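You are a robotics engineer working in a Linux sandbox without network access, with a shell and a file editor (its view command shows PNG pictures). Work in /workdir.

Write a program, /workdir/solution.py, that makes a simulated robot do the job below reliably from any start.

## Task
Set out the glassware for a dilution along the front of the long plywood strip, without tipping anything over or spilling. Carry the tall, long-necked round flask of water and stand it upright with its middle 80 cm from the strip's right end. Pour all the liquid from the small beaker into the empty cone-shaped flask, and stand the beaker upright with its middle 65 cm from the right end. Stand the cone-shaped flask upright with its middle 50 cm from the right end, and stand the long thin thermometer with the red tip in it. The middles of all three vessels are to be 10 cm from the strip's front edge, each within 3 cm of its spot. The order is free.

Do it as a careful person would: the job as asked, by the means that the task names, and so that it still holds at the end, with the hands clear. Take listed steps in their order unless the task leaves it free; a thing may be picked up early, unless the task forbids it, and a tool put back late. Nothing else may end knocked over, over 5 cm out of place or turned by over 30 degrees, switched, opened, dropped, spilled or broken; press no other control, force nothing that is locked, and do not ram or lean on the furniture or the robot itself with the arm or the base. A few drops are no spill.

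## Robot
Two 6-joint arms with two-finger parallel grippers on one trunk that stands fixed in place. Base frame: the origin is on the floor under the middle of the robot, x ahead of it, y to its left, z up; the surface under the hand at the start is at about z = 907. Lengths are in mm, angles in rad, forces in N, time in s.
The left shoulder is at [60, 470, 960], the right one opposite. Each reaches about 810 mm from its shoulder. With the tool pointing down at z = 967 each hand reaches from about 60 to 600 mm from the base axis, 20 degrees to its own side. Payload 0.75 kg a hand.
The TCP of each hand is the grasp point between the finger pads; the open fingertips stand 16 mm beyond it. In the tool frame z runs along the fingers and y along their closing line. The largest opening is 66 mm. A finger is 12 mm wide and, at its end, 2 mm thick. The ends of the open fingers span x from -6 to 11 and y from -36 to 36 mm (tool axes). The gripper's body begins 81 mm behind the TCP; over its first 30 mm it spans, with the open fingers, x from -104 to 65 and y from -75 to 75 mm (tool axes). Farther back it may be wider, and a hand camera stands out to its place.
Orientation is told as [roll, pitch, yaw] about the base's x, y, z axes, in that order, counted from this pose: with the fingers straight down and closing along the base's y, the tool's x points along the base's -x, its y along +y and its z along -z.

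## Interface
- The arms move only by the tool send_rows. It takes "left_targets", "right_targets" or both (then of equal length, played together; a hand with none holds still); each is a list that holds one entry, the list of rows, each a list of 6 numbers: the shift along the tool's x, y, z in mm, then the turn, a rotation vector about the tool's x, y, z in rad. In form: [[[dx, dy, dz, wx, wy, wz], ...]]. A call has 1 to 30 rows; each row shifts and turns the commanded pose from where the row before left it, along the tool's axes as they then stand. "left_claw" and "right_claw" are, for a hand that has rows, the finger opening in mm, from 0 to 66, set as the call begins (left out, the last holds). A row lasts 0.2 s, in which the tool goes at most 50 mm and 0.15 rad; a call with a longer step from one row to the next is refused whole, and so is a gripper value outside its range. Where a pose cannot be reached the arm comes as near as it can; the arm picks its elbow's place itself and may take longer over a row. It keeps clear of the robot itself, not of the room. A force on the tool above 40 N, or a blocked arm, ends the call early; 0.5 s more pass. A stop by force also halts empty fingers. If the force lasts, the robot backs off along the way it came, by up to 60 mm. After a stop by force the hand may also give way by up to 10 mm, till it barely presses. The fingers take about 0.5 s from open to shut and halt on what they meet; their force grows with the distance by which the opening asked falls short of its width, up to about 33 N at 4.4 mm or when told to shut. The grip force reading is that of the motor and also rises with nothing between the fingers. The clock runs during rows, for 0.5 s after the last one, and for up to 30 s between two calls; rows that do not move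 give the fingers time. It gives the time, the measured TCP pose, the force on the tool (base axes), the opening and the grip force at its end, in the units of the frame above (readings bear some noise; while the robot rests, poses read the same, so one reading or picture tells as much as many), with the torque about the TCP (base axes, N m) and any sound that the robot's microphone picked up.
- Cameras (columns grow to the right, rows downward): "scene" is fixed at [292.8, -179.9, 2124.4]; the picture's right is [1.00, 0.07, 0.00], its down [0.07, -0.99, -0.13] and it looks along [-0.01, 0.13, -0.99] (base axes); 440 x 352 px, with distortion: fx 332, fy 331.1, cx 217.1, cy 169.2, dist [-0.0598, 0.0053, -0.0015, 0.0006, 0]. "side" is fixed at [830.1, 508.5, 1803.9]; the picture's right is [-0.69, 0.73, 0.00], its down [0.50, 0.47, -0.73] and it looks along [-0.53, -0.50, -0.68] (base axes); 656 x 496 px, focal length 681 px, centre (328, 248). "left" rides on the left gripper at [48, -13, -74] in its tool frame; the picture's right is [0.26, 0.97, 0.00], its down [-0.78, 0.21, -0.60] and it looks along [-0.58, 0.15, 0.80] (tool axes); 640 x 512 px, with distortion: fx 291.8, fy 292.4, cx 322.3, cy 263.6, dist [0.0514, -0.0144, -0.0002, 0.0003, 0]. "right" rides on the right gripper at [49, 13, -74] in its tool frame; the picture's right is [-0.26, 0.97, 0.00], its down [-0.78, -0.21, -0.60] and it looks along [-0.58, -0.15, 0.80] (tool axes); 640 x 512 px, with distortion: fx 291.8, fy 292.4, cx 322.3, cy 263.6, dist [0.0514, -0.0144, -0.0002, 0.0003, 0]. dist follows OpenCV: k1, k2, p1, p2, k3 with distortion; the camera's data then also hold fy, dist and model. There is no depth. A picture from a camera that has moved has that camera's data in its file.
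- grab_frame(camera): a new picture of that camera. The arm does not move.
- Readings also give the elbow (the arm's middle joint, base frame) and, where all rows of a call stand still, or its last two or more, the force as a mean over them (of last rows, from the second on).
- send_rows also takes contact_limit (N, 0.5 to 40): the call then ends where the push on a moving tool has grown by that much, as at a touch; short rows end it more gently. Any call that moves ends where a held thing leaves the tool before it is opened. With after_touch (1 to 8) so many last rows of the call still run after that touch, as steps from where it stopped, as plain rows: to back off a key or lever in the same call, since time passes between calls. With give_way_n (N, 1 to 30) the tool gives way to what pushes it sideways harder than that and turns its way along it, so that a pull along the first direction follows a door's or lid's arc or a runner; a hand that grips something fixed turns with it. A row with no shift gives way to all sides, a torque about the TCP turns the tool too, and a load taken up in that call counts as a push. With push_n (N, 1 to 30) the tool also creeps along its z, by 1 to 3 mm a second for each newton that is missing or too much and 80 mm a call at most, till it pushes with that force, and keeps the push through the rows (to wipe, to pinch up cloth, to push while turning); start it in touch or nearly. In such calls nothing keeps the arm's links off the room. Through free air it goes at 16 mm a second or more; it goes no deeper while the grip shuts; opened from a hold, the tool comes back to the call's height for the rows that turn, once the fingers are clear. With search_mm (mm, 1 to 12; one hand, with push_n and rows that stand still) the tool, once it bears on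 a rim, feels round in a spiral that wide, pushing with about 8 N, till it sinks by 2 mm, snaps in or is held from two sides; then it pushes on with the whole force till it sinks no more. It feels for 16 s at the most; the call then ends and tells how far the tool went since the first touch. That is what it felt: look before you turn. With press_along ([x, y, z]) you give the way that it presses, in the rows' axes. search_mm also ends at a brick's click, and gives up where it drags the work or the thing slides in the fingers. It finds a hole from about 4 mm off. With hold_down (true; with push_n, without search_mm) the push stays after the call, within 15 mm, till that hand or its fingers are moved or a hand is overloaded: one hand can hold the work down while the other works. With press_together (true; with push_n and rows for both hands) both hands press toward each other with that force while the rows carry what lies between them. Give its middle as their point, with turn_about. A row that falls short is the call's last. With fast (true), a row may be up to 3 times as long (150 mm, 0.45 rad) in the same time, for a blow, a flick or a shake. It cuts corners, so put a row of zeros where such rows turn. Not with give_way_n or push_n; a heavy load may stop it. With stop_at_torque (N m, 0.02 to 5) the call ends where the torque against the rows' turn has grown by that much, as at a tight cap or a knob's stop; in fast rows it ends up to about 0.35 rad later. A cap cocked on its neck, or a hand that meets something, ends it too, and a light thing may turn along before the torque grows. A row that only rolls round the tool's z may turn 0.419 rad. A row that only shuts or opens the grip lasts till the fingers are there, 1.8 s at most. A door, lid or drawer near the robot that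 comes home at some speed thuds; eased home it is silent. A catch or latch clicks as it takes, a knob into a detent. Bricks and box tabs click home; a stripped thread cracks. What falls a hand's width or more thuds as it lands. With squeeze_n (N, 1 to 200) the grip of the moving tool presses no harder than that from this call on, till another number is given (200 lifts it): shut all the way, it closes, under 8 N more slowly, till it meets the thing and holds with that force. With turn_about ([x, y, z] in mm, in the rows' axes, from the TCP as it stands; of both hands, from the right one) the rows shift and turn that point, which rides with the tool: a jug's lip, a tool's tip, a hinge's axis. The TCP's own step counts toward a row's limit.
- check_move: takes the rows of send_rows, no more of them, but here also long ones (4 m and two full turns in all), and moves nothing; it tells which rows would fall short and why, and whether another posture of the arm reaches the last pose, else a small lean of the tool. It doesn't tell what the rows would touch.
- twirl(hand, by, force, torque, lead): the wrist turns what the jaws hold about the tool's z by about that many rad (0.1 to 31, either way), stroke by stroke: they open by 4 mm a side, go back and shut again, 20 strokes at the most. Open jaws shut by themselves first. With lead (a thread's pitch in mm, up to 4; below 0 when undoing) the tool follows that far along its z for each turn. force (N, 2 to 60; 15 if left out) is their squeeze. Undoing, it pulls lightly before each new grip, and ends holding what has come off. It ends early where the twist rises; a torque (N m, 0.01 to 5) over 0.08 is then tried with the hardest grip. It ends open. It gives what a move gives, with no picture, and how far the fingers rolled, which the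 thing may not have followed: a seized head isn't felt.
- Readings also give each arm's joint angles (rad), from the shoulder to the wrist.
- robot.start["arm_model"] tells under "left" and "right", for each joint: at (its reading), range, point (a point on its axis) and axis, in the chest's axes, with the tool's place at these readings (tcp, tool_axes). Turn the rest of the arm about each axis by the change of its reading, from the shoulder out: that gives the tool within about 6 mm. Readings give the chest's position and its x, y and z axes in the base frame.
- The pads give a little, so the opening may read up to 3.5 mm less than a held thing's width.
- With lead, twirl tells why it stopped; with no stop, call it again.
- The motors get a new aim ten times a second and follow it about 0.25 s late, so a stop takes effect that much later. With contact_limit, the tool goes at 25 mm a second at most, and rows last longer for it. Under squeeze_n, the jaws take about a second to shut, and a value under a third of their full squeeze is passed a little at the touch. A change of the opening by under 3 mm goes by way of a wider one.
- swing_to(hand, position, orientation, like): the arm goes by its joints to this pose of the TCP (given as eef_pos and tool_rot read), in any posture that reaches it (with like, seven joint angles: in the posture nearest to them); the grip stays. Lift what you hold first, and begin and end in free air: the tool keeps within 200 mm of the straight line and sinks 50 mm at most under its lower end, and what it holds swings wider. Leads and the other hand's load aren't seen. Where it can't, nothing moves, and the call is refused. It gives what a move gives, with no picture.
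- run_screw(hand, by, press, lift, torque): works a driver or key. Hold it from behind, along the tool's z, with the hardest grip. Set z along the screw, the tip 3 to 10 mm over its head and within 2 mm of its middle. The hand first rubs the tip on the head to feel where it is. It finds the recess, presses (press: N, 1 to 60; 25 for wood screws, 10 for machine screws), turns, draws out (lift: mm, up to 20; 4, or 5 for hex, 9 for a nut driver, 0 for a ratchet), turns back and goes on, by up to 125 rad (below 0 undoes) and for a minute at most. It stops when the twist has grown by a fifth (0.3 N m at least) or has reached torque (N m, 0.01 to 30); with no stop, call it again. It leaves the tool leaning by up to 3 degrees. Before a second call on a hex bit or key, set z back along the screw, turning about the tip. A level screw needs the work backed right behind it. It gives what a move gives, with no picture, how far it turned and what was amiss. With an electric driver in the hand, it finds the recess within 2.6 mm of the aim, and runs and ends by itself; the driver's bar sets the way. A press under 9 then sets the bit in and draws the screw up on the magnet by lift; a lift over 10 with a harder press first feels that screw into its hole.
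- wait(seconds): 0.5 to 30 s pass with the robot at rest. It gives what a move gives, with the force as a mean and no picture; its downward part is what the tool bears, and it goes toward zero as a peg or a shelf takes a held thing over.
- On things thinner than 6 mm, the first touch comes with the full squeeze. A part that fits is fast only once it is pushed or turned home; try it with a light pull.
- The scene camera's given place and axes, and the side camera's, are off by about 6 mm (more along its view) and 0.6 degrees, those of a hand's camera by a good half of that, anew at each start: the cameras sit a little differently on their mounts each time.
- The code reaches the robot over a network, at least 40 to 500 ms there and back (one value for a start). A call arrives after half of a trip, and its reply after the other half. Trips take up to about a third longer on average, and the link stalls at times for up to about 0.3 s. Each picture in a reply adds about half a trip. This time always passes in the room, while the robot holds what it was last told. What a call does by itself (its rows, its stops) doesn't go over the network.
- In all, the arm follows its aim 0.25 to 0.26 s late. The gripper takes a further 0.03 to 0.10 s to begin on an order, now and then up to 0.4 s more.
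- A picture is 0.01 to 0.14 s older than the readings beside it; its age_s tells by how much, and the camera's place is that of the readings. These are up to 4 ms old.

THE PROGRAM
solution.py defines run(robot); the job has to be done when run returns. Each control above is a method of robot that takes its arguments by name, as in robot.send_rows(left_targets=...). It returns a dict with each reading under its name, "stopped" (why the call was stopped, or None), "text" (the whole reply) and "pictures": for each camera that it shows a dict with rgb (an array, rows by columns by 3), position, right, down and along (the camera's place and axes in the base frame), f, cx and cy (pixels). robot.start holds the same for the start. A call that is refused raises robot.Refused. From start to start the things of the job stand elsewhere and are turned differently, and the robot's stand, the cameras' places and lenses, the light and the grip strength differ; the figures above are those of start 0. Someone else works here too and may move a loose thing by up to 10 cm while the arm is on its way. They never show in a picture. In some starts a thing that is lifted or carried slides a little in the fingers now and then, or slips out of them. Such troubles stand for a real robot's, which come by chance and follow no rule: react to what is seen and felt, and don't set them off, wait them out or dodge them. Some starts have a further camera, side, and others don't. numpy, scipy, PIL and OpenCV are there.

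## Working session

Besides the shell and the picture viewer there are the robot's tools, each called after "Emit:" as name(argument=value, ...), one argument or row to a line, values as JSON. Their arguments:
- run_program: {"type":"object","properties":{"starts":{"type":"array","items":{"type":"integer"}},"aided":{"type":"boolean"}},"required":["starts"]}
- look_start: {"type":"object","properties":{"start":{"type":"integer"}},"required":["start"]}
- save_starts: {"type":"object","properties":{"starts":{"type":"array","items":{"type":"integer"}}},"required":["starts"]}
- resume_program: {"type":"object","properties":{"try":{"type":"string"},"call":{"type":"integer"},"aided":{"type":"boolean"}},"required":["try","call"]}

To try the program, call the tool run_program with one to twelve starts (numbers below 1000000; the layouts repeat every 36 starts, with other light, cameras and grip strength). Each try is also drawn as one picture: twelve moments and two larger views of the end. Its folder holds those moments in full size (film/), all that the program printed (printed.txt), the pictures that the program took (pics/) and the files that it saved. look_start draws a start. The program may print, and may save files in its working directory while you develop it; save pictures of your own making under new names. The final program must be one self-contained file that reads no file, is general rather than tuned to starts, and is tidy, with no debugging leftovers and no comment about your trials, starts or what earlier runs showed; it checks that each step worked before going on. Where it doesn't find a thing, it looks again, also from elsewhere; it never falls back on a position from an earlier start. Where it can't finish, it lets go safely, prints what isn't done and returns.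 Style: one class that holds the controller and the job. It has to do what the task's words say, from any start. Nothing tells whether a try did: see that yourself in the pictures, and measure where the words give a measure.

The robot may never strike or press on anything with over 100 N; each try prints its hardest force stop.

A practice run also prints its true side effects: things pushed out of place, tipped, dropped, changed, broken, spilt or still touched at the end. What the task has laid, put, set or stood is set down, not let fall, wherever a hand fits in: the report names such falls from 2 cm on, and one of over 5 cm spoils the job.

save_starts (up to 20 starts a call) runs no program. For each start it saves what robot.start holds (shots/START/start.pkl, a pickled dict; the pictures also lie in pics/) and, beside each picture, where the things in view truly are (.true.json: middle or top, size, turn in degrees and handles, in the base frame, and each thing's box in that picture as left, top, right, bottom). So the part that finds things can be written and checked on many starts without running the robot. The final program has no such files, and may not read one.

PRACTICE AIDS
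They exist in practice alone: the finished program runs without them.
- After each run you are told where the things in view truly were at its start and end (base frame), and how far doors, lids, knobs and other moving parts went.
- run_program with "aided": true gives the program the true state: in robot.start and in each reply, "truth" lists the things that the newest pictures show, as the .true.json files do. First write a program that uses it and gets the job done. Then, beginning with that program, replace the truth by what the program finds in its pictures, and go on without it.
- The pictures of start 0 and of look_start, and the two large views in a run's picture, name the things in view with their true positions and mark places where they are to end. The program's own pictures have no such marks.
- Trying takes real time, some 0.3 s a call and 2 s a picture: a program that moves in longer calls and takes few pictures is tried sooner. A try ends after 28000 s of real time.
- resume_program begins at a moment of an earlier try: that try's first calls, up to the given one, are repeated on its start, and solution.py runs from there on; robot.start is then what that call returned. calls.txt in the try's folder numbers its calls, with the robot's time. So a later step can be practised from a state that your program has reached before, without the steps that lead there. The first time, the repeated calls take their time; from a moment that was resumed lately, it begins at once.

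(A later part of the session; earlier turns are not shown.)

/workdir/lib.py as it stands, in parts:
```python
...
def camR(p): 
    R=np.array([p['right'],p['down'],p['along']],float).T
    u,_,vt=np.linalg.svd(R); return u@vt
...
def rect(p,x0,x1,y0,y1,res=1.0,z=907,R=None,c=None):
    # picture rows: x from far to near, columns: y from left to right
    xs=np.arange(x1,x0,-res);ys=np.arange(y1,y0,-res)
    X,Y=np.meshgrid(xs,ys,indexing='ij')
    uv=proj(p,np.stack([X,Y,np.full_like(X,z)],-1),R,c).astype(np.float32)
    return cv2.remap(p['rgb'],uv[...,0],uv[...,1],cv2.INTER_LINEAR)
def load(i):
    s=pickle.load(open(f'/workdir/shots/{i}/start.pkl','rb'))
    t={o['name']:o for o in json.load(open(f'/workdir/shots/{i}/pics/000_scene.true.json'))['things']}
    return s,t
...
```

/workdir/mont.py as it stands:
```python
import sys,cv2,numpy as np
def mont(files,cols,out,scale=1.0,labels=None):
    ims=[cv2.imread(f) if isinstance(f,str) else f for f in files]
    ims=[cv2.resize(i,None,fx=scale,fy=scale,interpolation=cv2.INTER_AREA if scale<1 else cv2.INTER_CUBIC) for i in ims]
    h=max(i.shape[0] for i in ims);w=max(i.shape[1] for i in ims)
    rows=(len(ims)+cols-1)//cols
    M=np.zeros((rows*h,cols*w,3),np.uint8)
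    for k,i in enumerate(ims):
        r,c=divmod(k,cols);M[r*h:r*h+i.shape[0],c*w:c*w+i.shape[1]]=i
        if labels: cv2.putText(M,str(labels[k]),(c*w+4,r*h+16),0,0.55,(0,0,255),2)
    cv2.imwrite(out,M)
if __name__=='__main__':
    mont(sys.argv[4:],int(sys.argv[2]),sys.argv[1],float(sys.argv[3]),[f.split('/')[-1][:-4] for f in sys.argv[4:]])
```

View /workdir/tmp/m1.png

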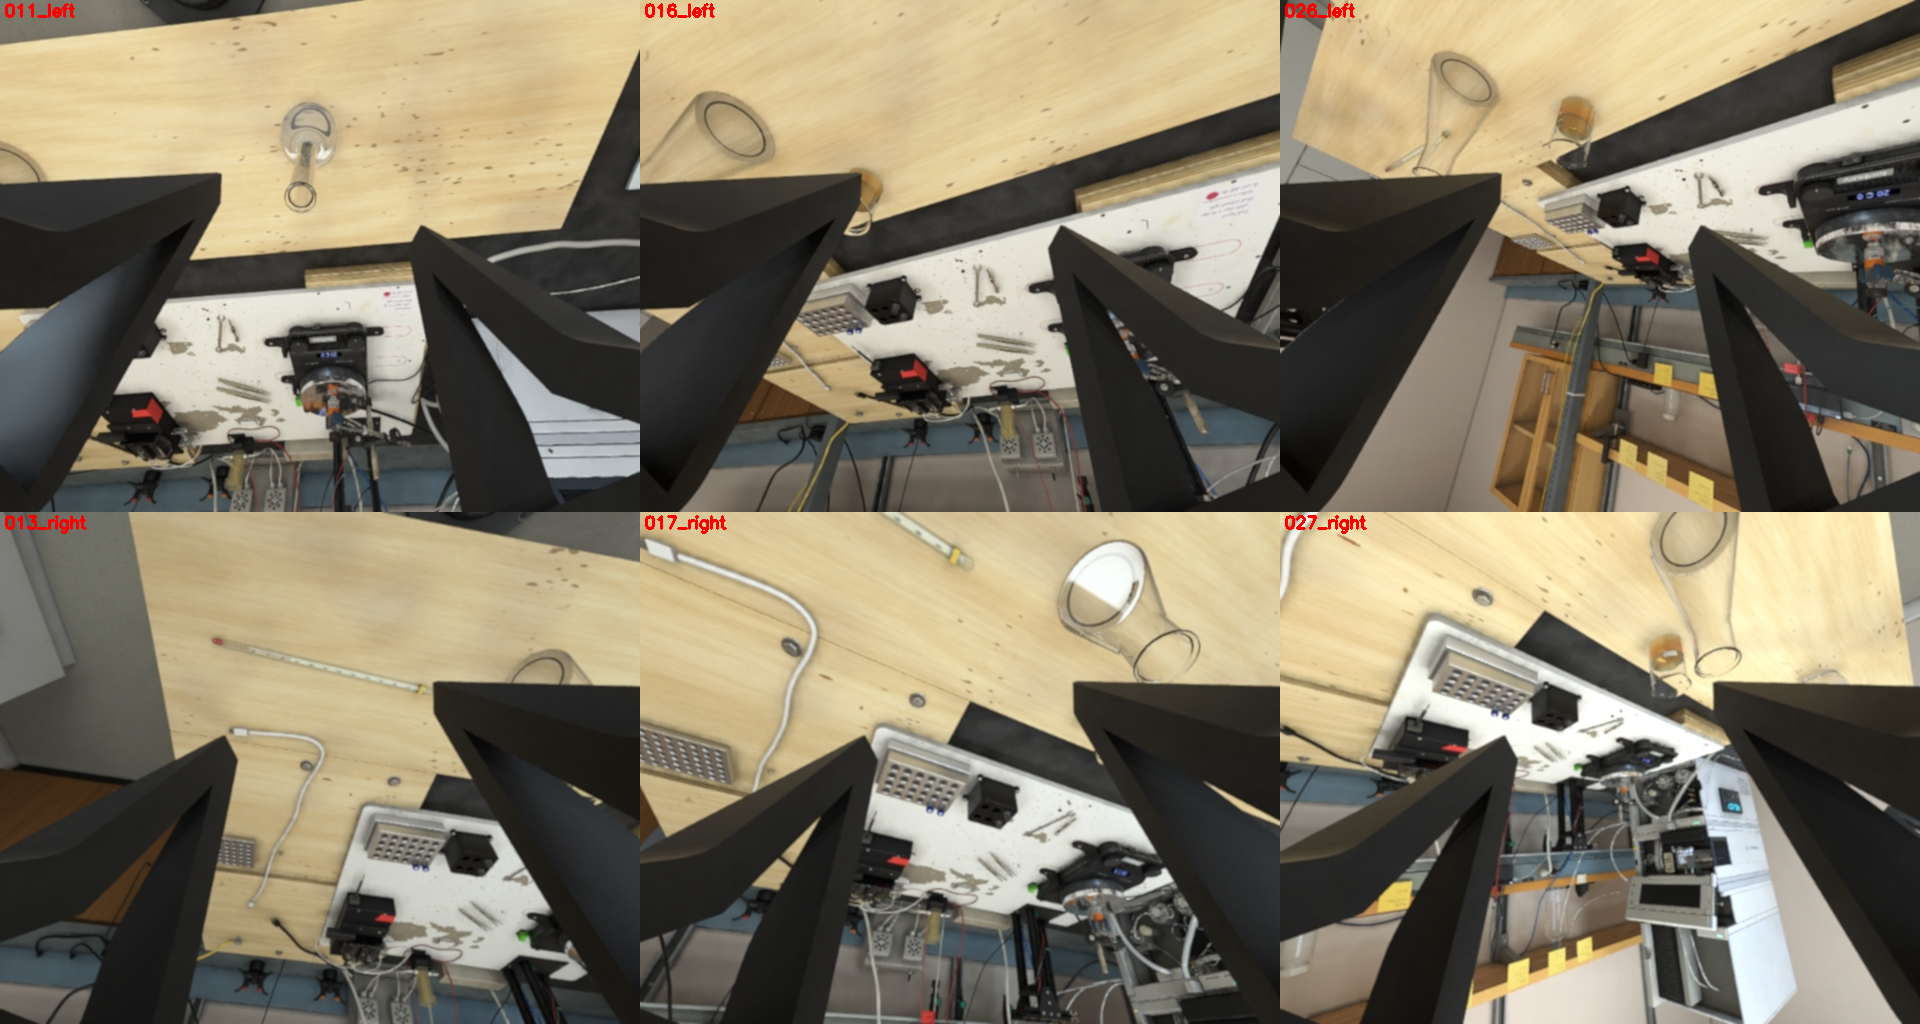

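```bash
cd /workdir; cat >> lib.py <<'E'
R0=np.diag([-1.,1,-1])
def pose(r,h): return np.array(r[h+'_eef_pos']),Rot.from_euler('xyz',r[h+'_tool_rot']).as_matrix()@R0
def fk(m,q):
    p=np.array(m['tcp'],float);R=np.array(m['tool_axes'],float).T
    for j in range(6,-1,-1):
        a=np.array(m['axis'][j],float)
        if not a.any(): continue
        T=Rot.from_rotvec(a/np.linalg.norm(a)*(q[j]-m['at'][j])).as_matrix();o=np.array(m['point'][j])
        p=o+T@(p-o);R=T@R
    return p+[0,0,960],R
E
python3 -c "
from lib import *
L=pickle.load(open('runs/003_start0/log.pkl','rb'))
m=L[0]['arm_model'];last=L[0]
for r in L:
    if 't' in r:
        last=r;continue
    for h,pic in r['pictures'].items():
        p,R=pose(last,h);pf,Rf=fk(m[h],last[h+'_joint angles'])
        print(h,(pf-p).round(1),np.degrees(Rot.from_matrix(Rf@R.T).as_rotvec()).round(2),'cam in tool',(R.T@(pic['position']-p)).round(1),np.degrees(Rot.from_matrix(R.T@camR(pic)).as_rotvec()).round(2))
for i in range(8):
    s,t=load(i)
    for h in('left','right'):
        p,R=pose(s,h);pic=s['pictures'][h];print(i,h,(R.T@(pic['position']-p)).round(1),np.degrees(Rot.from_matrix(R.T@camR(pic)).as_rotvec()).round(2))
from mont import mont
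ims=[]
for i in range(12):
    s,t=load(i);cx,cy,_=t['plywood front strip']['top']
    a=rect(s['pictures']['right'],cx-200,cx+400,cy-750,cy-150,1.5).copy()
    f=lambda x,y:(int((-150-y)/1.5),int((400-x)/1.5))
    cv2.line(a,f(-133,0),f(-133,-638),(255,0,0));cv2.line(a,f(400,-638),f(-133,-638),(255,0,0))
    th=t['lab thermometer'];c=np.array(th['centre'][:2])-[cx,cy];d=150*np.array([np.cos(np.radians(th['yaw'])),np.sin(np.radians(th['yaw']))])
    cv2.line(a,f(*(c-d)),f(*(c+d)),(0,0,255));cv2.circle(a,f(143,-533),4,(0,0,255))
    ims.append(a[...,::-1])
mont(ims,4,'tmp/m1.png',1,list(range(12)))
"
```

```text
left [-0.   0.1  0.3] [ 0.   -0.02  0.11] cam in tool [ 48.6 -12.6 -73.4] [-31.19 -23.94  72.36]
left [ 0.3 -0.1  0.1] [ 0.09 -0.02  0.06] cam in tool [ 48.5 -12.8 -73.7] [-31.18 -23.91  72.38]
right [ 0.2  0.4 -0.2] [0.02 0.04 0.06] cam in tool [ 47.7  12.9 -73.6] [-25.69 -33.29 100.74]
left [ 0.2 -0.2 -0.3] [-0.01  0.03 -0.01] cam in tool [ 48.8 -12.8 -73.5] [-31.16 -23.96  72.4 ]
right [ 0.2 -0.3 -0.2] [-0.03  0.    0.07] cam in tool [ 48.1  12.  -73.3] [-25.73 -33.32 100.66]
left [ 0.   0.3 -0.1] [-0.    0.02 -0.01] cam in tool [ 49.1 -12.9 -73.7] [-31.13 -23.96  72.34]
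right [0.  0.2 0.1] [0.03 0.04 0.01] cam in tool [ 48.3  12.3 -73.6] [-25.73 -33.34 100.72]
left [-0.1 -0.1 -0.1] [-0.03  0.03  0.03] cam in tool [ 48.9 -13.  -73.7] [-31.15 -23.98  72.32]
right [ 0.3 -0.1 -0.1] [ 0.1  -0.    0.04] cam in tool [ 48.4  11.8 -73. ] [-25.81 -33.26 100.76]
left [-0.2  0.4  0.2] [-0.02 -0.01  0.01] cam in tool [ 49.3 -12.9 -73.8] [-31.17 -23.95  72.4 ]
right [ 0.4  0.1 -0. ] [-0.06 -0.05 -0.02] cam in tool [ 48.8  12.2 -73. ] [-25.66 -33.31 100.77]
left [ 0.   0.3 -0.1] [-0.01 -0.04  0.06] cam in tool [ 48.8 -12.7 -73. ] [-31.12 -23.94  72.37]
right [ 0.1 -0.  -0.1] [-0.04  0.02 -0.06] cam in tool [ 48.1  12.7 -73.4] [-25.67 -33.36 100.73]
left [ 0.2  0.2 -0.2] [-0.03  0.02 -0.03] cam in tool [ 48.7 -12.5 -73.5] [-31.07 -23.97  72.42]
right [ 0.3  0.1 -0. ] [0.02 0.01 0.02] cam in tool [ 47.7  12.4 -73.3] [-25.66 -33.33 100.77]
0 left [ 48.4 -12.6 -73.5] [-31.12 -23.86  72.38]
0 right [ 48.3  12.5 -73.3] [-25.68 -33.34 100.72]
1 left [ 48.6 -12.6 -73.4] [-31.02 -23.97  72.43]
1 right [ 49.1  12.3 -73.1] [-25.61 -33.37 100.84]
2 left [ 48.6 -12.7 -73.5] [-31.3  -24.02  72.5 ]
2 right [ 48.4  12.2 -73.4] [-25.84 -33.29 100.83]
3 left [ 48.6 -13.1 -73.5] [-31.17 -23.97  72.43]
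3 right [ 48.1  13.1 -73.4] [-25.63 -33.34 100.81]
4 left [ 48.4 -13.2 -73.4] [-31.12 -24.07  72.39]
4 right [ 48.5  13.2 -73. ] [-25.61 -33.48 100.81]
5 left [ 48.9 -12.9 -73.2] [-31.16 -24.08  72.28]
5 right [ 48.1  13.3 -73.1] [-25.76 -33.43 100.69]
6 left [ 48.4 -12.7 -73.4] [-31.17 -23.95  72.49]
6 right [ 49.   12.4 -73.2] [-25.77 -33.33 100.8 ]
7 left [ 48.3 -12.9 -73.3] [-31.24 -23.95  72.32]
7 right [ 49.2  12.4 -73.3] [-25.77 -33.35 100.7 ]
```

View /workdir/tmp/m1.png

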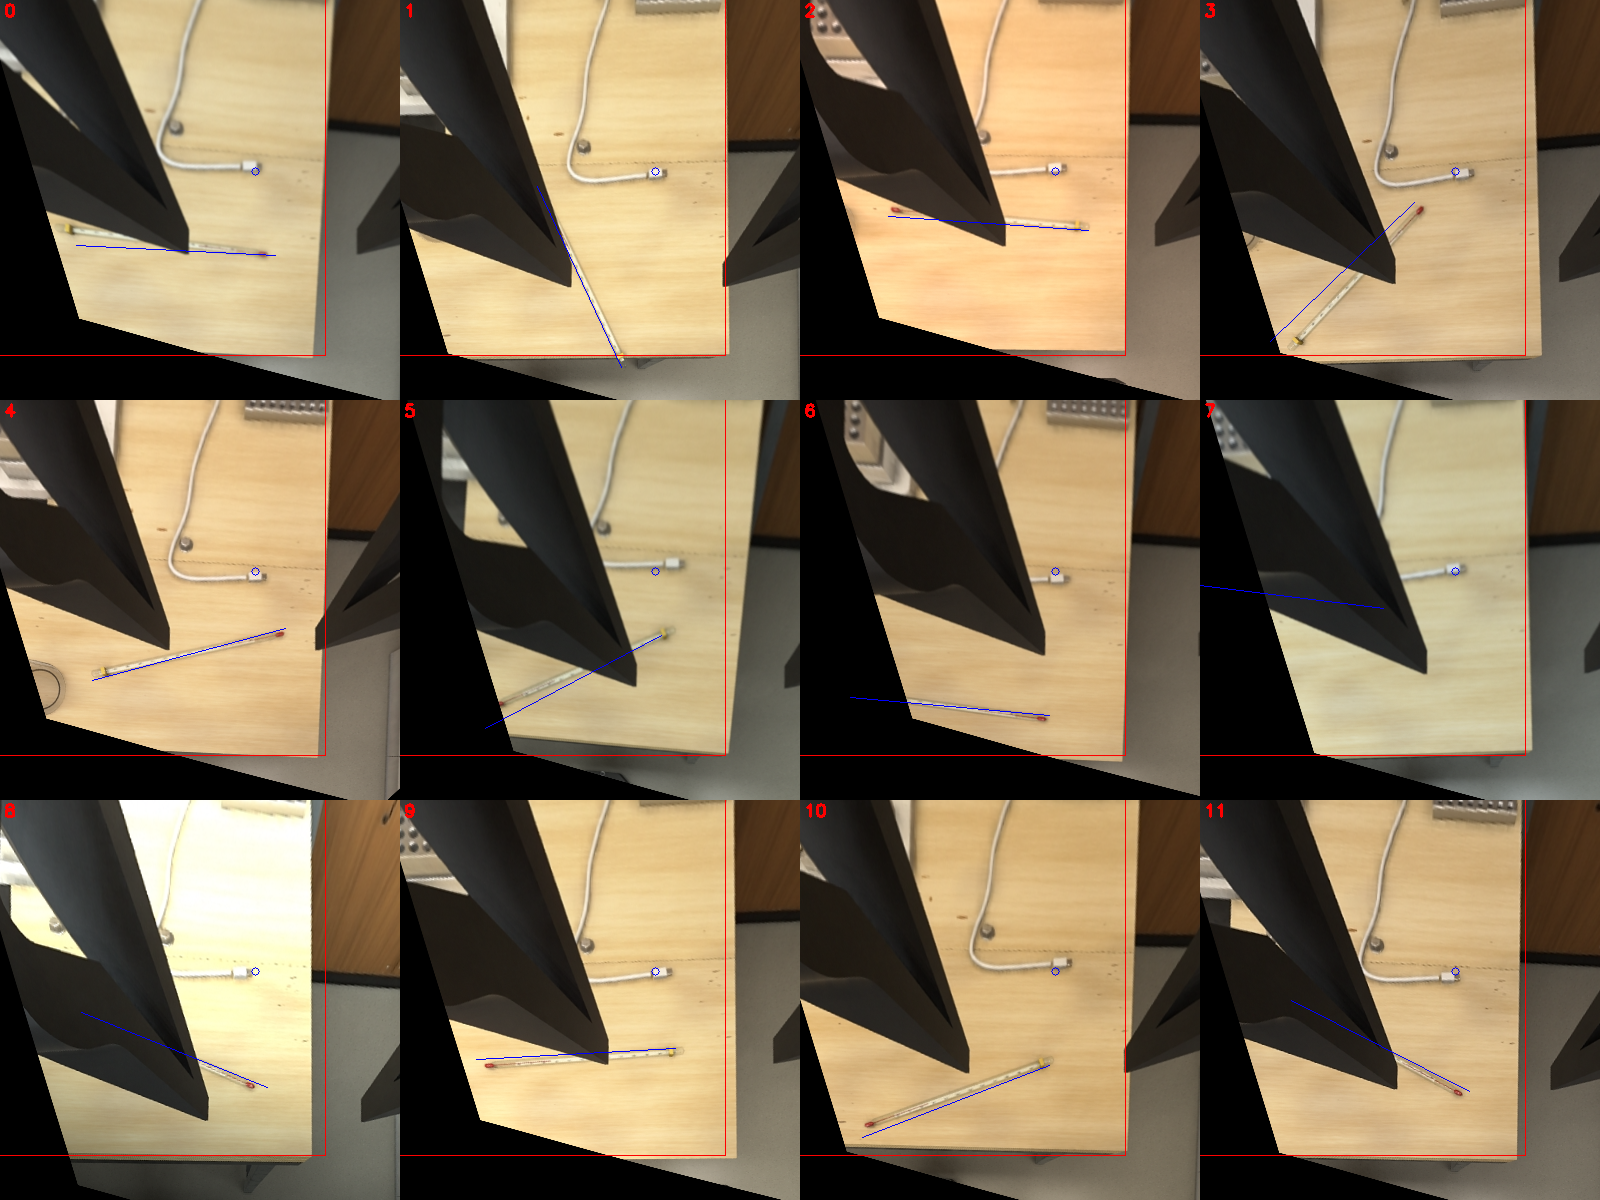

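```bash
cd /workdir; cat > solution.py <<'E'
import numpy as np,pickle,time,os
from scipy.spatial.transform import Rotation as Rot
R0=np.diag([-1.,1,-1])
def pose(r,h): return np.array(r[h+'_eef_pos']),Rot.from_euler('xyz',r[h+'_tool_rot']).as_matrix()@R0
def ori(yaw,dip,roll=0): return Rot.from_euler('ZYZ',[yaw,90+dip,roll],degrees=True).as_matrix()
SH={'left':np.array([60,470,960.]),'right':np.array([60,-470,960.])}
def ik(h,p,R):
    w=p-199.7*R[:,2]-SH[h];a=np.arctan2(w[1],w[0]);r=np.hypot(w[0],w[1]);D=np.hypot(r,w[2])
    L1,L2=305.85,300
    if D>595 or r<150: return None
    k=np.arccos((D*D-L1*L1-L2*L2)/(2*L1*L2));u=np.arctan2(r,w[2])-np.arctan2(L2*np.sin(k),L1+L2*np.cos(k))
    b=u-0.196;c=k+0.196
    d,e,g=Rot.from_matrix(Rot.from_euler('ZY',[a,b+c]).as_matrix().T@R).as_euler('ZYZ')
    if e>2.1 or e<0.2 or abs(d)>2.2 or abs(g)>2.8: return None
    s=-1 if h=='left' else 1
    return [s*a,b,0,c,s*d,e,s*g]
def run(robot):
    log=[robot.start];rng=np.random.default_rng(int(robot.start['pictures']['scene']['f']))
    for h in('right','left'):
        s=1 if h=='right' else -1
        P=[]
        while len(P)<36:
            az=rng.uniform(-5,55);r=rng.uniform(280,620);z=rng.uniform(1230,1330)
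            p=SH[h]+[r*np.cos(np.radians(az)),s*r*np.sin(np.radians(az)),0];p[2]=z
            if p[0]>560: continue
            R=ori(s*az+rng.uniform(-50,50),rng.uniform(5,110),rng.uniform(-170,170) if rng.random()<.6 else 0)
            q=ik(h,p,R)
            if q is None: continue
            v=R@[-.58,-s*.15,.8]
            if v[2]>-0.25 or v[0]<-0.1: continue
            P.append((p,R,q))
        cur=np.array(robot.start[h+'_joint angles']);p0,Ra=pose(robot.start,h)
        top=(SH[h]+[280,0,290],ori(0,80));top=(*top,ik(h,*top))
        seq=[top]
        while P:
            i=np.argmin([np.abs(np.array(x[2])-cur).sum() for x in P]);seq.append(P.pop(i));cur=np.array(seq[-1][2])
        for p,R,q in seq+[top]:
            try: r=robot.swing_to(hand=h,position=list(map(float,p)),orientation=list(map(float,Rot.from_matrix(R@R0).as_euler('xyz'))),like=list(map(float,q)))
            except robot.Refused as e: print('refused',e);continue
            log.append(r);r['cmd_q']=q;r['cmd_h']=h
            pm,Rm=pose(r,h)
            print(h,r['t'],r['stopped'],(pm-p).round(1),(1000*(np.array(r[h+'_joint angles'])-q)).round(0))
            r=robot.wait(seconds=0.5);log.append(r);r['cmd_q']=q;r['cmd_h']=h
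            log.append(robot.grab_frame(camera=h))
    pickle.dump(log,open('log.pkl','wb'))
E
```

```text
(no output)
```

Emit:
run_program(
  starts=[0,3],
  aided=true,
)

```text
start 0: the program ran to its end; ended at 294 s after 228 calls; force stops 0; side effects: none; picture: runs/004_start0/film.png
truly, at the start (base frame, mm): small beaker middle [478.0, 29.0, 944.0], turned -59.0 degrees; conical flask middle [371.0, -74.0, 979.0], turned 88.0 degrees; plywood front strip top [371.0, 65.0, 907.0], turned -90.0 degrees; measuring flask middle [354.0, 334.0, 1012.0], turned -52.0 degrees; lab thermometer middle [395.0, -349.0, 912.0], turned 87.0 degrees; white data connector middle [514.0, -468.0, 910.0], turned -85.0 degrees; paper label middle [651.0, 455.0, 921.0], turned -90.0 degrees
truly, at the end (base frame, mm): small beaker middle [478.0, 29.0, 944.0], turned -59.0 degrees; conical flask middle [371.0, -74.0, 979.0], turned 88.0 degrees; plywood front strip top [371.0, 65.0, 907.0], turned -90.0 degrees; measuring flask middle [354.0, 334.0, 1012.0], turned -52.0 degrees; lab thermometer middle [395.0, -349.0, 912.0], turned 87.0 degrees; white data connector middle [514.0, -468.0, 910.0], turned -85.0 degrees; paper label middle [651.0, 455.0, 921.0], turned -90.0 degrees
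truly, parts that move: heat knob turns from 0 (shut) to 270 (open) degrees: 0 at the start, 0 to 0 on the way, 0 at the end; stir knob turns from 0 (shut) to 270 (open) degrees: 0 at the start, 0 to 0 on the way, 0 at the end; hotplate power switch turns from -12 (shut) to 12 (open) degrees: 12 at the start, 12 to 12 on the way, 12 at the end; clamp jaw turns from -3 (shut) to 25 (open) degrees: -0.8 at the start, -0.8 to -0.8 on the way, -0.8 at the end; column oven flap turns from 0 (shut) to 85 (open) degrees: 23 at the start, 23 to 23 on the way, 23 at the end; vial drawer of the chromatograph slides from 0 (shut) to 110 (open) mm: 0 at the start, 0 to 0 on the way, 0 at the end; chromatograph power switch turns from -12 (shut) to 12 (open) degrees: 12 at the start, 12 to 12 on the way, 12 at the end; left thumb screw of the boss head turns from 0 (shut) to 180 (open) degrees: 0 at the start, 0 to 0 on the way, 0 at the end
 -3.8] [ 0. -2.  0. 17.  0. -4.  5.]
left 148.4 None [-0.7  0.6 -3.9] [ 0. -6.  0. 21. -2. -4. -3.]
left 151.9 None [ 6.9  1.6 -9.5] [-4. 30.  0. -4. -4.  9.  4.]
left 155.2 None [ 8.7 -0.7 -6.9] [-2. 27.  0. -2. -8. -3.  7.]
left 158.6 None [ 0.1  2.7 -6.4] [-4. -1.  0. 17. -4.  8. -5.]
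left 162.1 None [ 6.7 -6.4 -7.1] [-3. 29.  0. -4.  6. -5. -1.]
left 165.4 None [-0.9 -2.  -4.1] [ 5. -4.  0. 18.  7. -4. -1.]
left 168.9 None [-0.2  2.1  0.9] [-5. -5.  0.  3.  3.  1. -8.]
left 172.3 None [ 3.6 -5.8 -6.7] [ 5. 27.  0. -7.  6.  8.  5.]
left 175.8 None [  4.8  -4.3 -13. ] [-8. 28.  0. 10.  9.  9. -6.]
left 179.5 None [ 0.1 -2.6 -4.1] [ 3.  6.  0.  3.  3.  7. -7.]
left 183.4 None [10.  -6.2 -9.6] [ -4.  39.   0. -15.  -7.   6.  -2.]
left 187.1 None [ 7.3 -7.  -8.3] [ 4. 31.  0. -4.  0. -5. -5.]
left 191.1 None [ 1.5  0.9 -8.2] [-5.  5.  0.  9.  1. 15.  3.]
left 194.7 None [ 2.3 -1.7 -6.3] [ 6. 12.  0. -3. -9.  6.  4.]
left 198.3 None [ 6.1 -2.8 -6.9] [ 6. 25.  0. -8. -2.  9.  8.]
left 201.9 None [ 8.   0.4 -9.5] [ -3.  26.   0.  -5. -14.  11.  11.]
left 205.8 None [ 1.2  1.4 -0.7] [ -3.  -2.   0.  -2. -13.  -2.   3.]
left 209.3 None [ 0.4  1.2 -7.6] [-4.  2.  0. 16. -1.  7.  3.]
left 213.1 None [ 1.2 -1.3 -7.1] [  6.   1.   0.  15. -13.  -2.   5.]
left 216.4 None [ 2.5  1.8 -5.3] [-7.  4.  0. 14.  6. -2.  4.]
left 220.8 None [ 11.6  -2.8 -14.3] [-6. 32.  0. 10.  8.  0. -2.]
left 224.7 None [ 0.1 -0.7 -2.7] [ 6.  0.  0.  9. -8.  0.  5.]
left 228.0 None [ 3.1 -0.2 -5. ] [  7.  16.   0.  -7. -10.  10.   9.]
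left 231.9 None [ 8.9 -2.1 -7.2] [-5. 29.  0. -7. -7. -1. -7.]
left 235.8 None [  4.4  -4.9 -12.4] [ 3. 26.  0. 12.  6.  8.  2.]
left 239.5 None [ 1.9  0.9 -4. ] [-5. -2.  0. 16. -1. -2. -4.]
left 243.8 None [  6.7  -7.5 -19.3] [ 4. 40.  0. -4.  3.  9.  0.]
left 247.7 None [  9.2  -8.7 -15.2] [ 3. 34.  0.  1.  8. -4.  9.]
left 251.2 None [  8.5  -3.4 -16.1] [ 3. 32.  0.  1. -4.  4.  7.]
left 255.3 None [ 6.6 -1.6 -8.7] [  1.  23.   0.  -4. -29.  11.  27.]
left 259.6 None [ 0.7  0.2 -7.6] [ 3. -1.  0. 20. -7. -4. -6.]
left 266.2 None [ 11.5  -5.  -25.2] [-2. 37.  0. 14. -1.  7. -3.]
left 270.1 None [ 9.1 -4.6 -9.2] [ 3. 21.  0. 13.  4. -7. -0.]
left 273.8 None [ 7.1 -4.5 -9.4] [-7. 27.  0. -3. 13.  8. -9.]
left 277.6 None [ 0.1  1.4 -6.3] [-7.  0.  0. 14.  9.  9.  3.]
left 281.5 None [-1.6 -2.1 -7.7] [ 3. -1.  0. 17. 10.  5. -6.]
left 286.6 None [  6.3  -6.8 -19.1] [ 3. 36.  0.  1. -1.  2. -9.]
left 291.7 None [  7.4  -1.5 -11. ] [ 5. 24.  0. 15.  2. -1.  3.]

start 3: the program ran to its end; ended at 197 s after 228 calls; force stops 0; side effects: none; picture: runs/004_start3/film.png
truly, at the start (base frame, mm): small beaker middle [435.0, 62.0, 944.0], turned -15.0 degrees; conical flask middle [505.0, -103.0, 979.0], turned -56.0 degrees; plywood front strip top [421.0, 65.0, 907.0], turned -90.0 degrees; measuring flask middle [534.0, 425.0, 1012.0], turned -2.0 degrees; lab thermometer middle [413.0, -299.0, 912.0], turned 134.0 degrees; white data connector middle [564.0, -468.0, 910.0], turned -85.0 degrees
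truly, at the end (base frame, mm): small beaker middle [435.0, 62.0, 944.0], turned -15.0 degrees; conical flask middle [505.0, -103.0, 979.0], turned -56.0 degrees; plywood front strip top [421.0, 65.0, 907.0], turned -90.0 degrees; measuring flask middle [534.0, 425.0, 1012.0], turned -2.0 degrees; lab thermometer middle [413.0, -299.0, 912.0], turned 134.0 degrees; white data connector middle [564.0, -468.0, 910.0], turned -85.0 degrees
truly, parts that move: hotplate power switch turns from -12 (shut) to 12 (open) degrees: 12 at the start, 12 to 12 on the way, 12 at the end; heat knob turns from 0 (shut) to 270 (open) degrees: 0 at the start, 0 to 0 on the way, 0 at the end; stir knob turns from 0 (shut) to 270 (open) degrees: 0 at the start, 0 to 0 on the way, 0 at the end; vial drawer of the chromatograph slides from 0 (shut) to 110 (open) mm: 0 at the start, 0 to 0 on the way, 0 at the end; column oven flap turns from 0 (shut) to 85 (open) degrees: 23 at the start, 23 to 23 on the way, 23 at the end
-2.  0. 14.  0. -3.  7.]
left 99.5 None [-0.3 -0.2 -4.1] [ 0. -2.  0. 17.  2. -4. -2.]
left 101.8 None [ 5.3  0.4 -6. ] [-7. 24.  0. -6.  3. 14.  3.]
left 104.1 None [-0.5  0.2 -5.6] [ 3.  5.  0. 10. -7.  9.  2.]
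left 106.3 None [  8.5  -0.3 -13.1] [-6. 27.  0. 14.  5. -4.  7.]
left 108.5 None [ 5.8  0.7 -6.7] [ 5. 24.  0. -4. -6.  5. -9.]
left 110.9 None [ 0.3 -0.2 -4.2] [ 4.  3.  0. 11. -5.  2. -6.]
left 113.2 None [ 1.2  1.5 -4. ] [-8.  2.  0. 14.  5. -0.  7.]
left 115.8 None [  9.6  -3.4 -11.7] [ -3.  20.   0.  17. -10.  -4.  -5.]
left 118.4 None [-0.3  0.8 -1.2] [-6. -4.  0.  9.  8. -2. -6.]
left 120.6 None [  8.1  -5.4 -12.3] [-3. 35.  0. -2. -7.  0.  2.]
left 122.8 None [ 1.7 -0.5 -4.6] [-3.  6.  0.  7.  1.  1. -9.]
left 125.3 None [ 3.6 -5.  -8.7] [ 1. 30.  0. -8.  1. 12.  4.]
left 127.6 None [-0.1 -2.2 -7.5] [ 7.  9.  0.  7. -5. 13. -0.]
left 129.9 None [ 5.2 -4.3 -8.5] [ 4. 22.  0.  1.  8.  4. -6.]
left 132.2 None [ 0.9 -0.  -4.2] [-3.  2.  0. 12.  4. -2. -8.]
left 134.6 None [-1.3 -0.6 -5.5] [ 5. -1.  0. 16. -4.  6.  1.]
left 137.1 None [  8.9  -5.  -14.4] [-4. 31.  0. -4. -6. 13.  4.]
left 139.9 None [  5.7  -5.2 -13.3] [  8.  28.   0.   0. -13.  -1.  -2.]
left 142.1 None [  6.   -4.5 -13.9] [  3.  30.   0.  -2. -10.  10.  -9.]
left 144.4 None [-0.9 -2.8 -8.7] [ 4.  4.  0. 13.  1. 12.  7.]
left 147.0 None [  9.   -1.5 -13.3] [ 7. 24.  0. 14. -1. -8. -2.]
left 149.2 None [  9.    0.9 -11. ] [-4. 23.  0. 11. -6. -2. -1.]
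left 151.4 None [-0.7 -0.4 -5.5] [  7.   2.   0.   8. -10.   8.   7.]
left 153.8 None [ 7.9  3.1 -5.9] [ 5. 25.  0. -4. -5. -2.  6.]
left 157.0 None [ 6.  -2.6 -8.4] [-6. 22.  0.  1.  3.  5.  6.]
left 159.5 None [ 4.5 -4.9 -6.1] [-1. 22.  0. -0.  4. -3.  1.]
left 162.2 None [-0.4 -1.  -7.6] [ 1.  2.  0. 11.  6. 11. -0.]
left 164.7 None [-0.1 -2.9 -5.8] [ 5.  1.  0. 14.  1. -1.  6.]
left 167.2 None [ 9.3 -0.1 -8.4] [ 4. 28.  0. -2. -5. -5. -3.]
left 169.9 None [ 6.8  1.  -9.5] [ -1.  25.   0.  -2. -13.   5.   4.]
left 172.2 None [ 6.7 -1.8 -9.5] [-11.  23.   0.  -4.  16.  13.  -2.]
left 175.8 None [ 1.8  1.  -2.6] [-2.  4.  0. -4. 18.  9. -3.]
left 179.1 None [  3.5  -8.  -15. ] [-2. 25.  0. 12.  4.  3. -9.]
left 182.0 None [ 2.3 -3.  -9. ] [ 4.  1.  0. 17. 12. -2.  1.]
left 185.8 None [ 3.1  0.3 -6. ] [-0.  5.  0. 16. -9. -6. -1.]
left 189.5 None [  6.8  -6.  -17.1] [-4. 33.  0. -0.  5.  6. -9.]
left 192.2 None [  8.7  -4.8 -11.1] [  4.  29.   0.  -6.  14.   3. -11.]
left 195.9 None [ 0.9 -0.2 -3.7] [ 5.  0.  0. 14. -7. -4. 10.]
```

```bash
cd /workdir; cat > ba.py <<'E'
import sys,os
from lib import *
import scipy.sparse as sp, scipy.sparse.linalg as spl
def rays(p,uv):
    K=np.array([[p['f'],0,p['cx']],[0,p.get('fy',p['f']),p['cy']],[0,0,1]])
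    n=cv2.undistortPointsIter(np.asarray(uv,float).reshape(-1,1,2),K,np.array(p.get('dist',np.zeros(5))),None,None,(3,30,1e-9)).reshape(-1,2)
    d=np.c_[n,np.ones(len(n))];return d/np.linalg.norm(d,axis=1)[:,None]
def views(run):
    L=pickle.load(open(run+'/log.pkl','rb'));V=[];last=L[0]
    for r in L:
        if 't' in r: last=r
        for h,pic in r.get('pictures',{}).items():
            V.append(dict(h=h,pic=pic,q=np.array(last.get(h+'_joint angles',np.zeros(7))),read=last))
    return L,V
def match(run):
    L,V=views(run)
    mask={}
    for h in('left','right'):
        g=np.percentile([v['pic']['rgb'][...,0] for v in V if v['h']==h],75,axis=0)
        mask[h]=255-cv2.dilate((g<75).astype(np.uint8)*255,np.ones((15,15)))
    sift=cv2.SIFT_create(2000,contrastThreshold=0.012)
    F=[]
    for v in V:
        g=cv2.cvtColor(v['pic']['rgb'],cv2.COLOR_RGB2GRAY)
        k,d=sift.detectAndCompute(g,mask.get(v['h']));uv=np.array([x.pt for x in k])-0.25
        d=np.sqrt(d/d.sum(1,keepdims=True));F.append((uv,rays(v['pic'],uv),d))
    M=[]
    for i in range(len(V)):
        for j in range(i):
            S=F[i][2]@F[j][2].T;b=S.argmax(1);a=np.arange(len(b));s1=S[a,b];ok=S.argmax(0)[b]==a
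            S[a,b]=0;s2=S.max(1);ok&=(1-s1)<0.64*(1-s2)
            a,b=a[ok],b[ok]
            if len(a)<15: continue
            x,y=F[i][1][a],F[j][1][b]
            E,m=cv2.findEssentialMat(x[:,:2]/x[:,2:],y[:,:2]/y[:,2:],np.eye(3),cv2.USAC_MAGSAC,.999,1.2/292)
            if m is None or m.sum()<15: continue
            m=m.ravel()>0;M.append((i,j,a[m],b[m]))
    pickle.dump(([f[:2] for f in F],M),open(run+'/match.pkl','wb'))
    print(len(V),np.mean([len(f[0]) for f in F]),len(M),sum(len(m[2]) for m in M))
if __name__=='__main__':
    for r in sys.argv[1:]: match(r)
E
time python3 ba.py runs/004_start0 runs/004_start3
cat > ba2.py <<'E'
from ba import *
from scipy.sparse.csgraph import connected_components
run=sys.argv[1]
L,V=views(run);F,M=pickle.load(open(run+'/match.pkl','rb'))
n=len(V);R0s=np.array([camR(v['pic']) for v in V]);C0=np.array([v['pic']['position'] for v in V]);R=R0s.copy();C=C0.copy()
def skew(v):
    S=np.zeros(v.shape+(3,));S[...,0,1]=-v[...,2];S[...,0,2]=v[...,1];S[...,1,0]=v[...,2];S[...,1,2]=-v[...,0];S[...,2,0]=-v[...,1];S[...,2,1]=v[...,0];return S
I=np.concatenate([[m[0]]*len(m[2]) for m in M]);J=np.concatenate([[m[1]]*len(m[2]) for m in M])
A=np.concatenate([F[m[0]][1][m[2]] for m in M]);B=np.concatenate([F[m[1]][1][m[3]] for m in M])
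off=np.cumsum([0]+[len(f[0]) for f in F]);ia=np.concatenate([m[2] for m in M])+off[I];ib=np.concatenate([m[3] for m in M])+off[J]
def prior():
    r=np.c_[Rot.from_matrix(R@R0s.transpose(0,2,1)).as_rotvec(),C-C0].ravel();w=np.tile([1/.1**2]*3+[1/15**2]*3,n);return r,w
for s in np.geomspace(.1,.003,16):
    a=np.einsum('nij,nj->ni',R[I],A);b=np.einsum('nij,nj->ni',R[J],B);t=C[I]-C[J];l=np.linalg.norm(t,axis=1)[:,None]+1e-3;t=t/l
    e=(np.cross(a,b)*t).sum(1);ga=np.cross(a,np.cross(b,t));gb=np.cross(b,np.cross(t,a));gt=(np.cross(a,b)-e[:,None]*t)/l
    sc=np.sqrt((ga**2+gb**2).sum(1))+.02;e=e/sc;w=1/(1+(e/s)**2)/s**2*(l[:,0]>20)
    Jv=np.c_[ga,gt,gb,-gt]/sc[:,None];cols=np.c_[I[:,None]*6+np.arange(6),J[:,None]*6+np.arange(6)]
    Jm=sp.csr_matrix((Jv.ravel(),(np.repeat(np.arange(len(e)),12),cols.ravel())),(len(e),6*n))
    r,wp=prior();wp=wp*100;d=-np.linalg.solve((Jm.T@sp.diags(w)@Jm).toarray()+np.diag(wp),Jm.T@(w*e)+wp*r).reshape(n,6)
    R=Rot.from_rotvec(d[:,:3]).as_matrix()@R;C=C+d[:,3:]
ok=(abs(e)<.004)&(l[:,0]>20);print('epi inl',ok.mean(),np.median(abs(e))*292)
nc,lab=connected_components(sp.coo_matrix((np.ones(ok.sum()),(ia[ok],ib[ok])),(off[-1],)*2),directed=False)
cnt=np.bincount(lab);sel=np.where(cnt[lab]>=3)[0];cam=np.searchsorted(off,sel,'right')-1;D=np.concatenate([f[1] for f in F])[sel];pid=np.unique(lab[sel],return_inverse=True)[1]
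def tri():
    d=np.einsum('nij,nj->ni',R[cam],D);P=np.eye(3)-d[:,:,None]*d[:,None];m=pid.max()+1
    H=np.zeros((m,3,3));g=np.zeros((m,3));np.add.at(H,pid,P);np.add.at(g,pid,np.einsum('nij,nj->ni',P,C[cam]))
    return np.linalg.solve(H+1e-9*np.eye(3),g[...,None])[...,0],np.linalg.eigvalsh(H)[:,0]
X,ev=tri()
def res():
    q=np.einsum('nji,nj->ni',R[cam],X[pid]-C[cam]);return q,292*(q[:,:2]/q[:,2:]-D[:,:2]/D[:,2:])
for it,th in enumerate([12,12,8,6,4,3,2,2,2,1.5,1.5,1.5]):
    q,e=res();k=(np.linalg.norm(e,axis=1)<th)&(q[:,2]>100)&(ev[pid]>.005);k&=np.bincount(pid,k)[pid]>=3
    u,pid=np.unique(pid[k],return_inverse=True);cam=cam[k];D=D[k];X=X[u];ev=ev[u];q,e=res();m=len(X)
    Jq=np.zeros((len(q),2,3));Jq[:,0,0]=Jq[:,1,1]=292/q[:,2];Jq[:,:,2]=-292*q[:,:2]/q[:,2:]**2
    Jx=Jq@R[cam].transpose(0,2,1);Jc=np.concatenate([Jx@skew(X[pid]-C[cam]),-Jx],2)
    w=np.sqrt(1/(1+(e**2).sum(1)/.5))/.5;Jx*=w[:,None,None];Jc*=w[:,None,None];ew=(e*w[:,None]).ravel()
    Am=sp.bsr_matrix((Jc,cam,np.arange(len(q)+1)),(2*len(q),6*n)).tocsr();Bm=sp.bsr_matrix((Jx,pid,np.arange(len(q)+1)),(2*len(q),3*m)).tocsr()
    H=np.zeros((m,3,3));np.add.at(H,pid,Jx.transpose(0,2,1)@Jx);Hi=sp.bsr_matrix((np.linalg.inv(H+1e-6*np.eye(3)),np.arange(m),np.arange(m+1))).tocsr()
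    W=Am.T@Bm;r,wp=prior();S=(Am.T@Am-W@Hi@W.T).toarray()+np.diag(wp);gb=Bm.T@ew
    d=-np.linalg.solve(S,Am.T@ew+wp*r-W@(Hi@gb));X=X-(Hi@(gb+W.T@d)).reshape(m,3);d=d.reshape(n,6)
    R=Rot.from_rotvec(d[:,:3]).as_matrix()@R;C=C+d[:,3:]
print(m,len(q),np.sqrt((e**2).mean()))
st=[o for o in L[0]['truth'] if 'strip' in o['name']][0]['top']
k=(abs(X[:,0]-st[0])<130)&(abs(X[:,1]-st[1])<620)&(abs(X[:,2]-907)<30)
for th in(30,5,3,2):
    Am=np.c_[X[:,0]-st[0],X[:,1]-st[1],np.ones(m)];c=np.linalg.lstsq(Am[k],X[k,2],rcond=None)[0];k&=abs(Am@c-X[:,2])<th
print('plane',c,k.sum(),np.std((Am@c-X[:,2])[k]))
no=np.bincount(cam,minlength=n)
for i,v in enumerate(V):
  if i%3==0 or i<4: print(v['h'],no[i],(C[i]-C0[i]).round(1),np.degrees(Rot.from_matrix(R[i]@R0s[i].T).as_rotvec()).round(2),np.degrees(Rot.from_matrix(R0s[i].T@R[i]).as_rotvec()).round(2),v['q'].round(1))
pickle.dump((R,C,no,X),open(run+'/ba.pkl','wb'))
E
time python3 ba2.py runs/004_start0;  python3 ba2.py runs/004_start3 | head -8
```

```text
80 1392.9 1520 100930
80 1188.025 1394 87252
epi inl 0.9495591003665907 0.18455729527957643
4901 32111 0.37872412617584983
plane [-3.28024082e-04 -4.22969753e-04  9.09986716e+02] 347 0.8619070496239838
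scene 131 [-5.2 -4.1  0.7] [-0.61  0.55 -0.16] [-0.56 -0.56  0.23] [0. 0. 0. 0. 0. 0. 0.]
right 138 [-0.9 -9.1 -1.5] [-2.6   0.82  3.  ] [ 0.12 -0.42 -4.03] [ 0.  -0.3  0.   1.6  0.   1.9  0. ]
left 232 [ 0.9 -0.3  4.2] [-0.39  1.13  0.69] [ 1.2   0.34 -0.6 ] [-0.  -0.3  0.   1.6  0.   1.9 -0. ]
side 0 [0. 0. 0.] [0. 0. 0.] [0. 0. 0.] [0. 0. 0. 0. 0. 0. 0.]
right 601 [ 2.9 -4.1 -3.9] [-3.19 -0.67  1.82] [ 0.42 -0.37 -3.69] [-0.1 -0.2  0.   1.   0.6  1.9  0. ]
right 374 [ 1.1 -8.   7.2] [-3.97  1.17  1.8 ] [-0.29  0.08 -4.5 ] [ 0.3 -0.3  0.   1.4 -0.6  1.7  0. ]
right 441 [-1.1 -5.9 -4.3] [-2.87 -0.8   1.9 ] [-1.85  0.59 -2.96] [0.4 0.1 0.  0.8 0.  2.  1. ]
right 411 [ 3.9  2.4 -0.1] [-3.02 -1.97  1.77] [ 1.49 -0.06 -3.73] [ 0.6  0.   0.   0.8  0.3  1.9 -0.4]
right 282 [-7.  12.4  3.7] [-4.68 -3.61 -0.12] [ 1.75  4.09 -3.89] [ 0.8  0.4  0.   0.7 -0.2  0.9 -2.1]
right 474 [-5.5  6.  -1.4] [-5.04 -2.48  1.22] [ 2.04  4.61 -2.76] [ 1.  -0.1  0.   1.6 -1.1  1.1 -2.7]
right 445 [-3.1 10.8  1.7] [-5.52 -1.56  0.75] [ 2.81  3.27 -3.85] [ 0.8  0.1  0.   1.4 -1.3  1.1 -2. ]
right 178 [-1.5 -8.8 -3.5] [-4.72  0.93  1.68] [-1.67  1.81 -4.46] [-0.1 -0.3  0.   1.4 -0.1  1.2  0.9]
right 153 [-6.  -0.9 -4.5] [-4.33 -0.8   2.12] [-1.11  4.35 -1.94] [ 0.4 -0.1  0.   1.2 -0.3  1.5  2.5]
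right 506 [-4.1  2.  -7.2] [-4.05 -3.77  1.41] [-1.22  4.27 -3.59] [ 0.9 -0.1  0.   1.2 -0.2  1.   2.2]
right 504 [-0.5 -4.2 -3.9] [-2.53 -1.97  1.94] [-2.28  1.17 -2.73] [ 1.  -0.1  0.   0.9 -0.1  2.   1.2]
right 301 [-6.8 11.3 -7.1] [-4.27 -2.44  1.14] [-1.91  3.88 -2.6 ] [-0.   0.1  0.   1.1  1.   1.2  2.3]
left 372 [ 1.3 -0.5  4.3] [-0.41  1.11  0.57] [ 1.16  0.36 -0.52] [ 0.  -0.2  0.   1.1  0.   2.  -0. ]
left 571 [ 2.1 -1.   3.3] [-0.14  1.54  0.17] [ 1.02  0.01 -1.17] [ 0.6 -0.1  0.   1.1  0.2  1.6 -0.3]
left 558 [1.8 1.6 4. ] [0.2  1.15 0.66] [ 1.09  0.72 -0.27] [ 0.8 -0.1  0.   1.  -0.1  2.   0.5]
left 455 [2.3 1.7 3.9] [-0.38  1.12  0.79] [ 1.04  0.96 -0.09] [ 0.7  0.2  0.   0.6 -0.5  2.   0.7]
left 423 [ 3.2 -0.3  1.1] [0.32 1.81 0.14] [-0.38  1.8  -0.08] [0.7 0.1 0.  0.8 0.2 1.3 1.9]
left 699 [ 2.  -1.5  1.8] [-0.25  1.71 -0.33] [ 0.34  1.72 -0.19] [ 0.3 -0.4  0.   1.6  0.6  1.   1.2]
left 592 [ 2.2 -2.2  3. ] [-0.19  1.4  -0.69] [ 0.93  1.19 -0.43] [-0.   0.1  0.   1.1  1.1  1.4  0.6]
left 600 [ 2.  -2.3  3.6] [-0.48  1.48  0.23] [ 0.34 -0.7  -1.37] [ 0.2  0.   0.   0.8  0.2  2.  -1.1]
left 230 [ 0.5 -1.6  1.6] [-0.32  1.63  0.63] [-0.92 -0.69 -1.35] [ 0.5 -0.2  0.   1.2 -0.2  1.9 -1.9]
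left 519 [4.5 1.7 1.5] [-1.26  0.69  0.99] [-0.39 -0.5  -1.62] [ 0.6 -0.1  0.   1.5 -1.3  1.1 -1.4]
left 375 [ 2.5 -5.   2.3] [-1.02  1.4  -0.61] [-1.06 -0.36 -1.45] [-0.3  0.1  0.   1.1  0.7  1.3 -2.2]
left 233 [1.2 2.9 0.4] [-0.7   1.17  1.02] [-1.07  1.33  0.01] [ 0.6 -0.2  0.   1.2 -0.7  1.6  2.4]
left 239 [ 1.6 -4.6  1.3] [-0.31  1.94 -0.96] [-1.54  1.29 -0.87] [ 0.6 -0.1  0.   1.6  0.9  0.6  2.7]
epi inl 0.9445972585155641 0.18161437555008567
4303 27369 0.38351328365215087
plane [ 1.00581580e-02 -3.78134569e-03  9.12374502e+02] 298 0.9414427443930629
scene 46 [ 3.2 10.6 -5.6] [ 0.22 -0.38  0.57] [-0.19  0.18 -0.67] [0. 0. 0. 0. 0. 0. 0.]
right 128 [ 1.7  1.5 -0.9] [ 3.71 -1.35 -0.84] [-0.37  2.67  3.01] [ 0.  -0.3  0.   1.6 -0.   1.9 -0. ]
left 159 [-2.  -1.5 -1.2] [-0.94  0.55 -0.87] [ 0.77 -1.13  0.25] [-0.  -0.3  0.   1.6  0.   1.9 -0. ]
side 39 [-9.  -2.2 -0.9] [ 0.09 -0.23 -0.38] [-0.24  0.18  0.34] [0. 0. 0. 0. 0. 0. 0.]
right 193 [ 0.6 -1.1  0.1] [ 3.37 -1.64  0.13] [0.16 2.75 2.54] [-0.1 -0.1  0.   1.1 -0.   2.   0.2]
real	3m27.938s
user	6m44.329s
sys	0m2.053s

real	0m2.984s
user	0m3.008s
sys	0m0.112s
```

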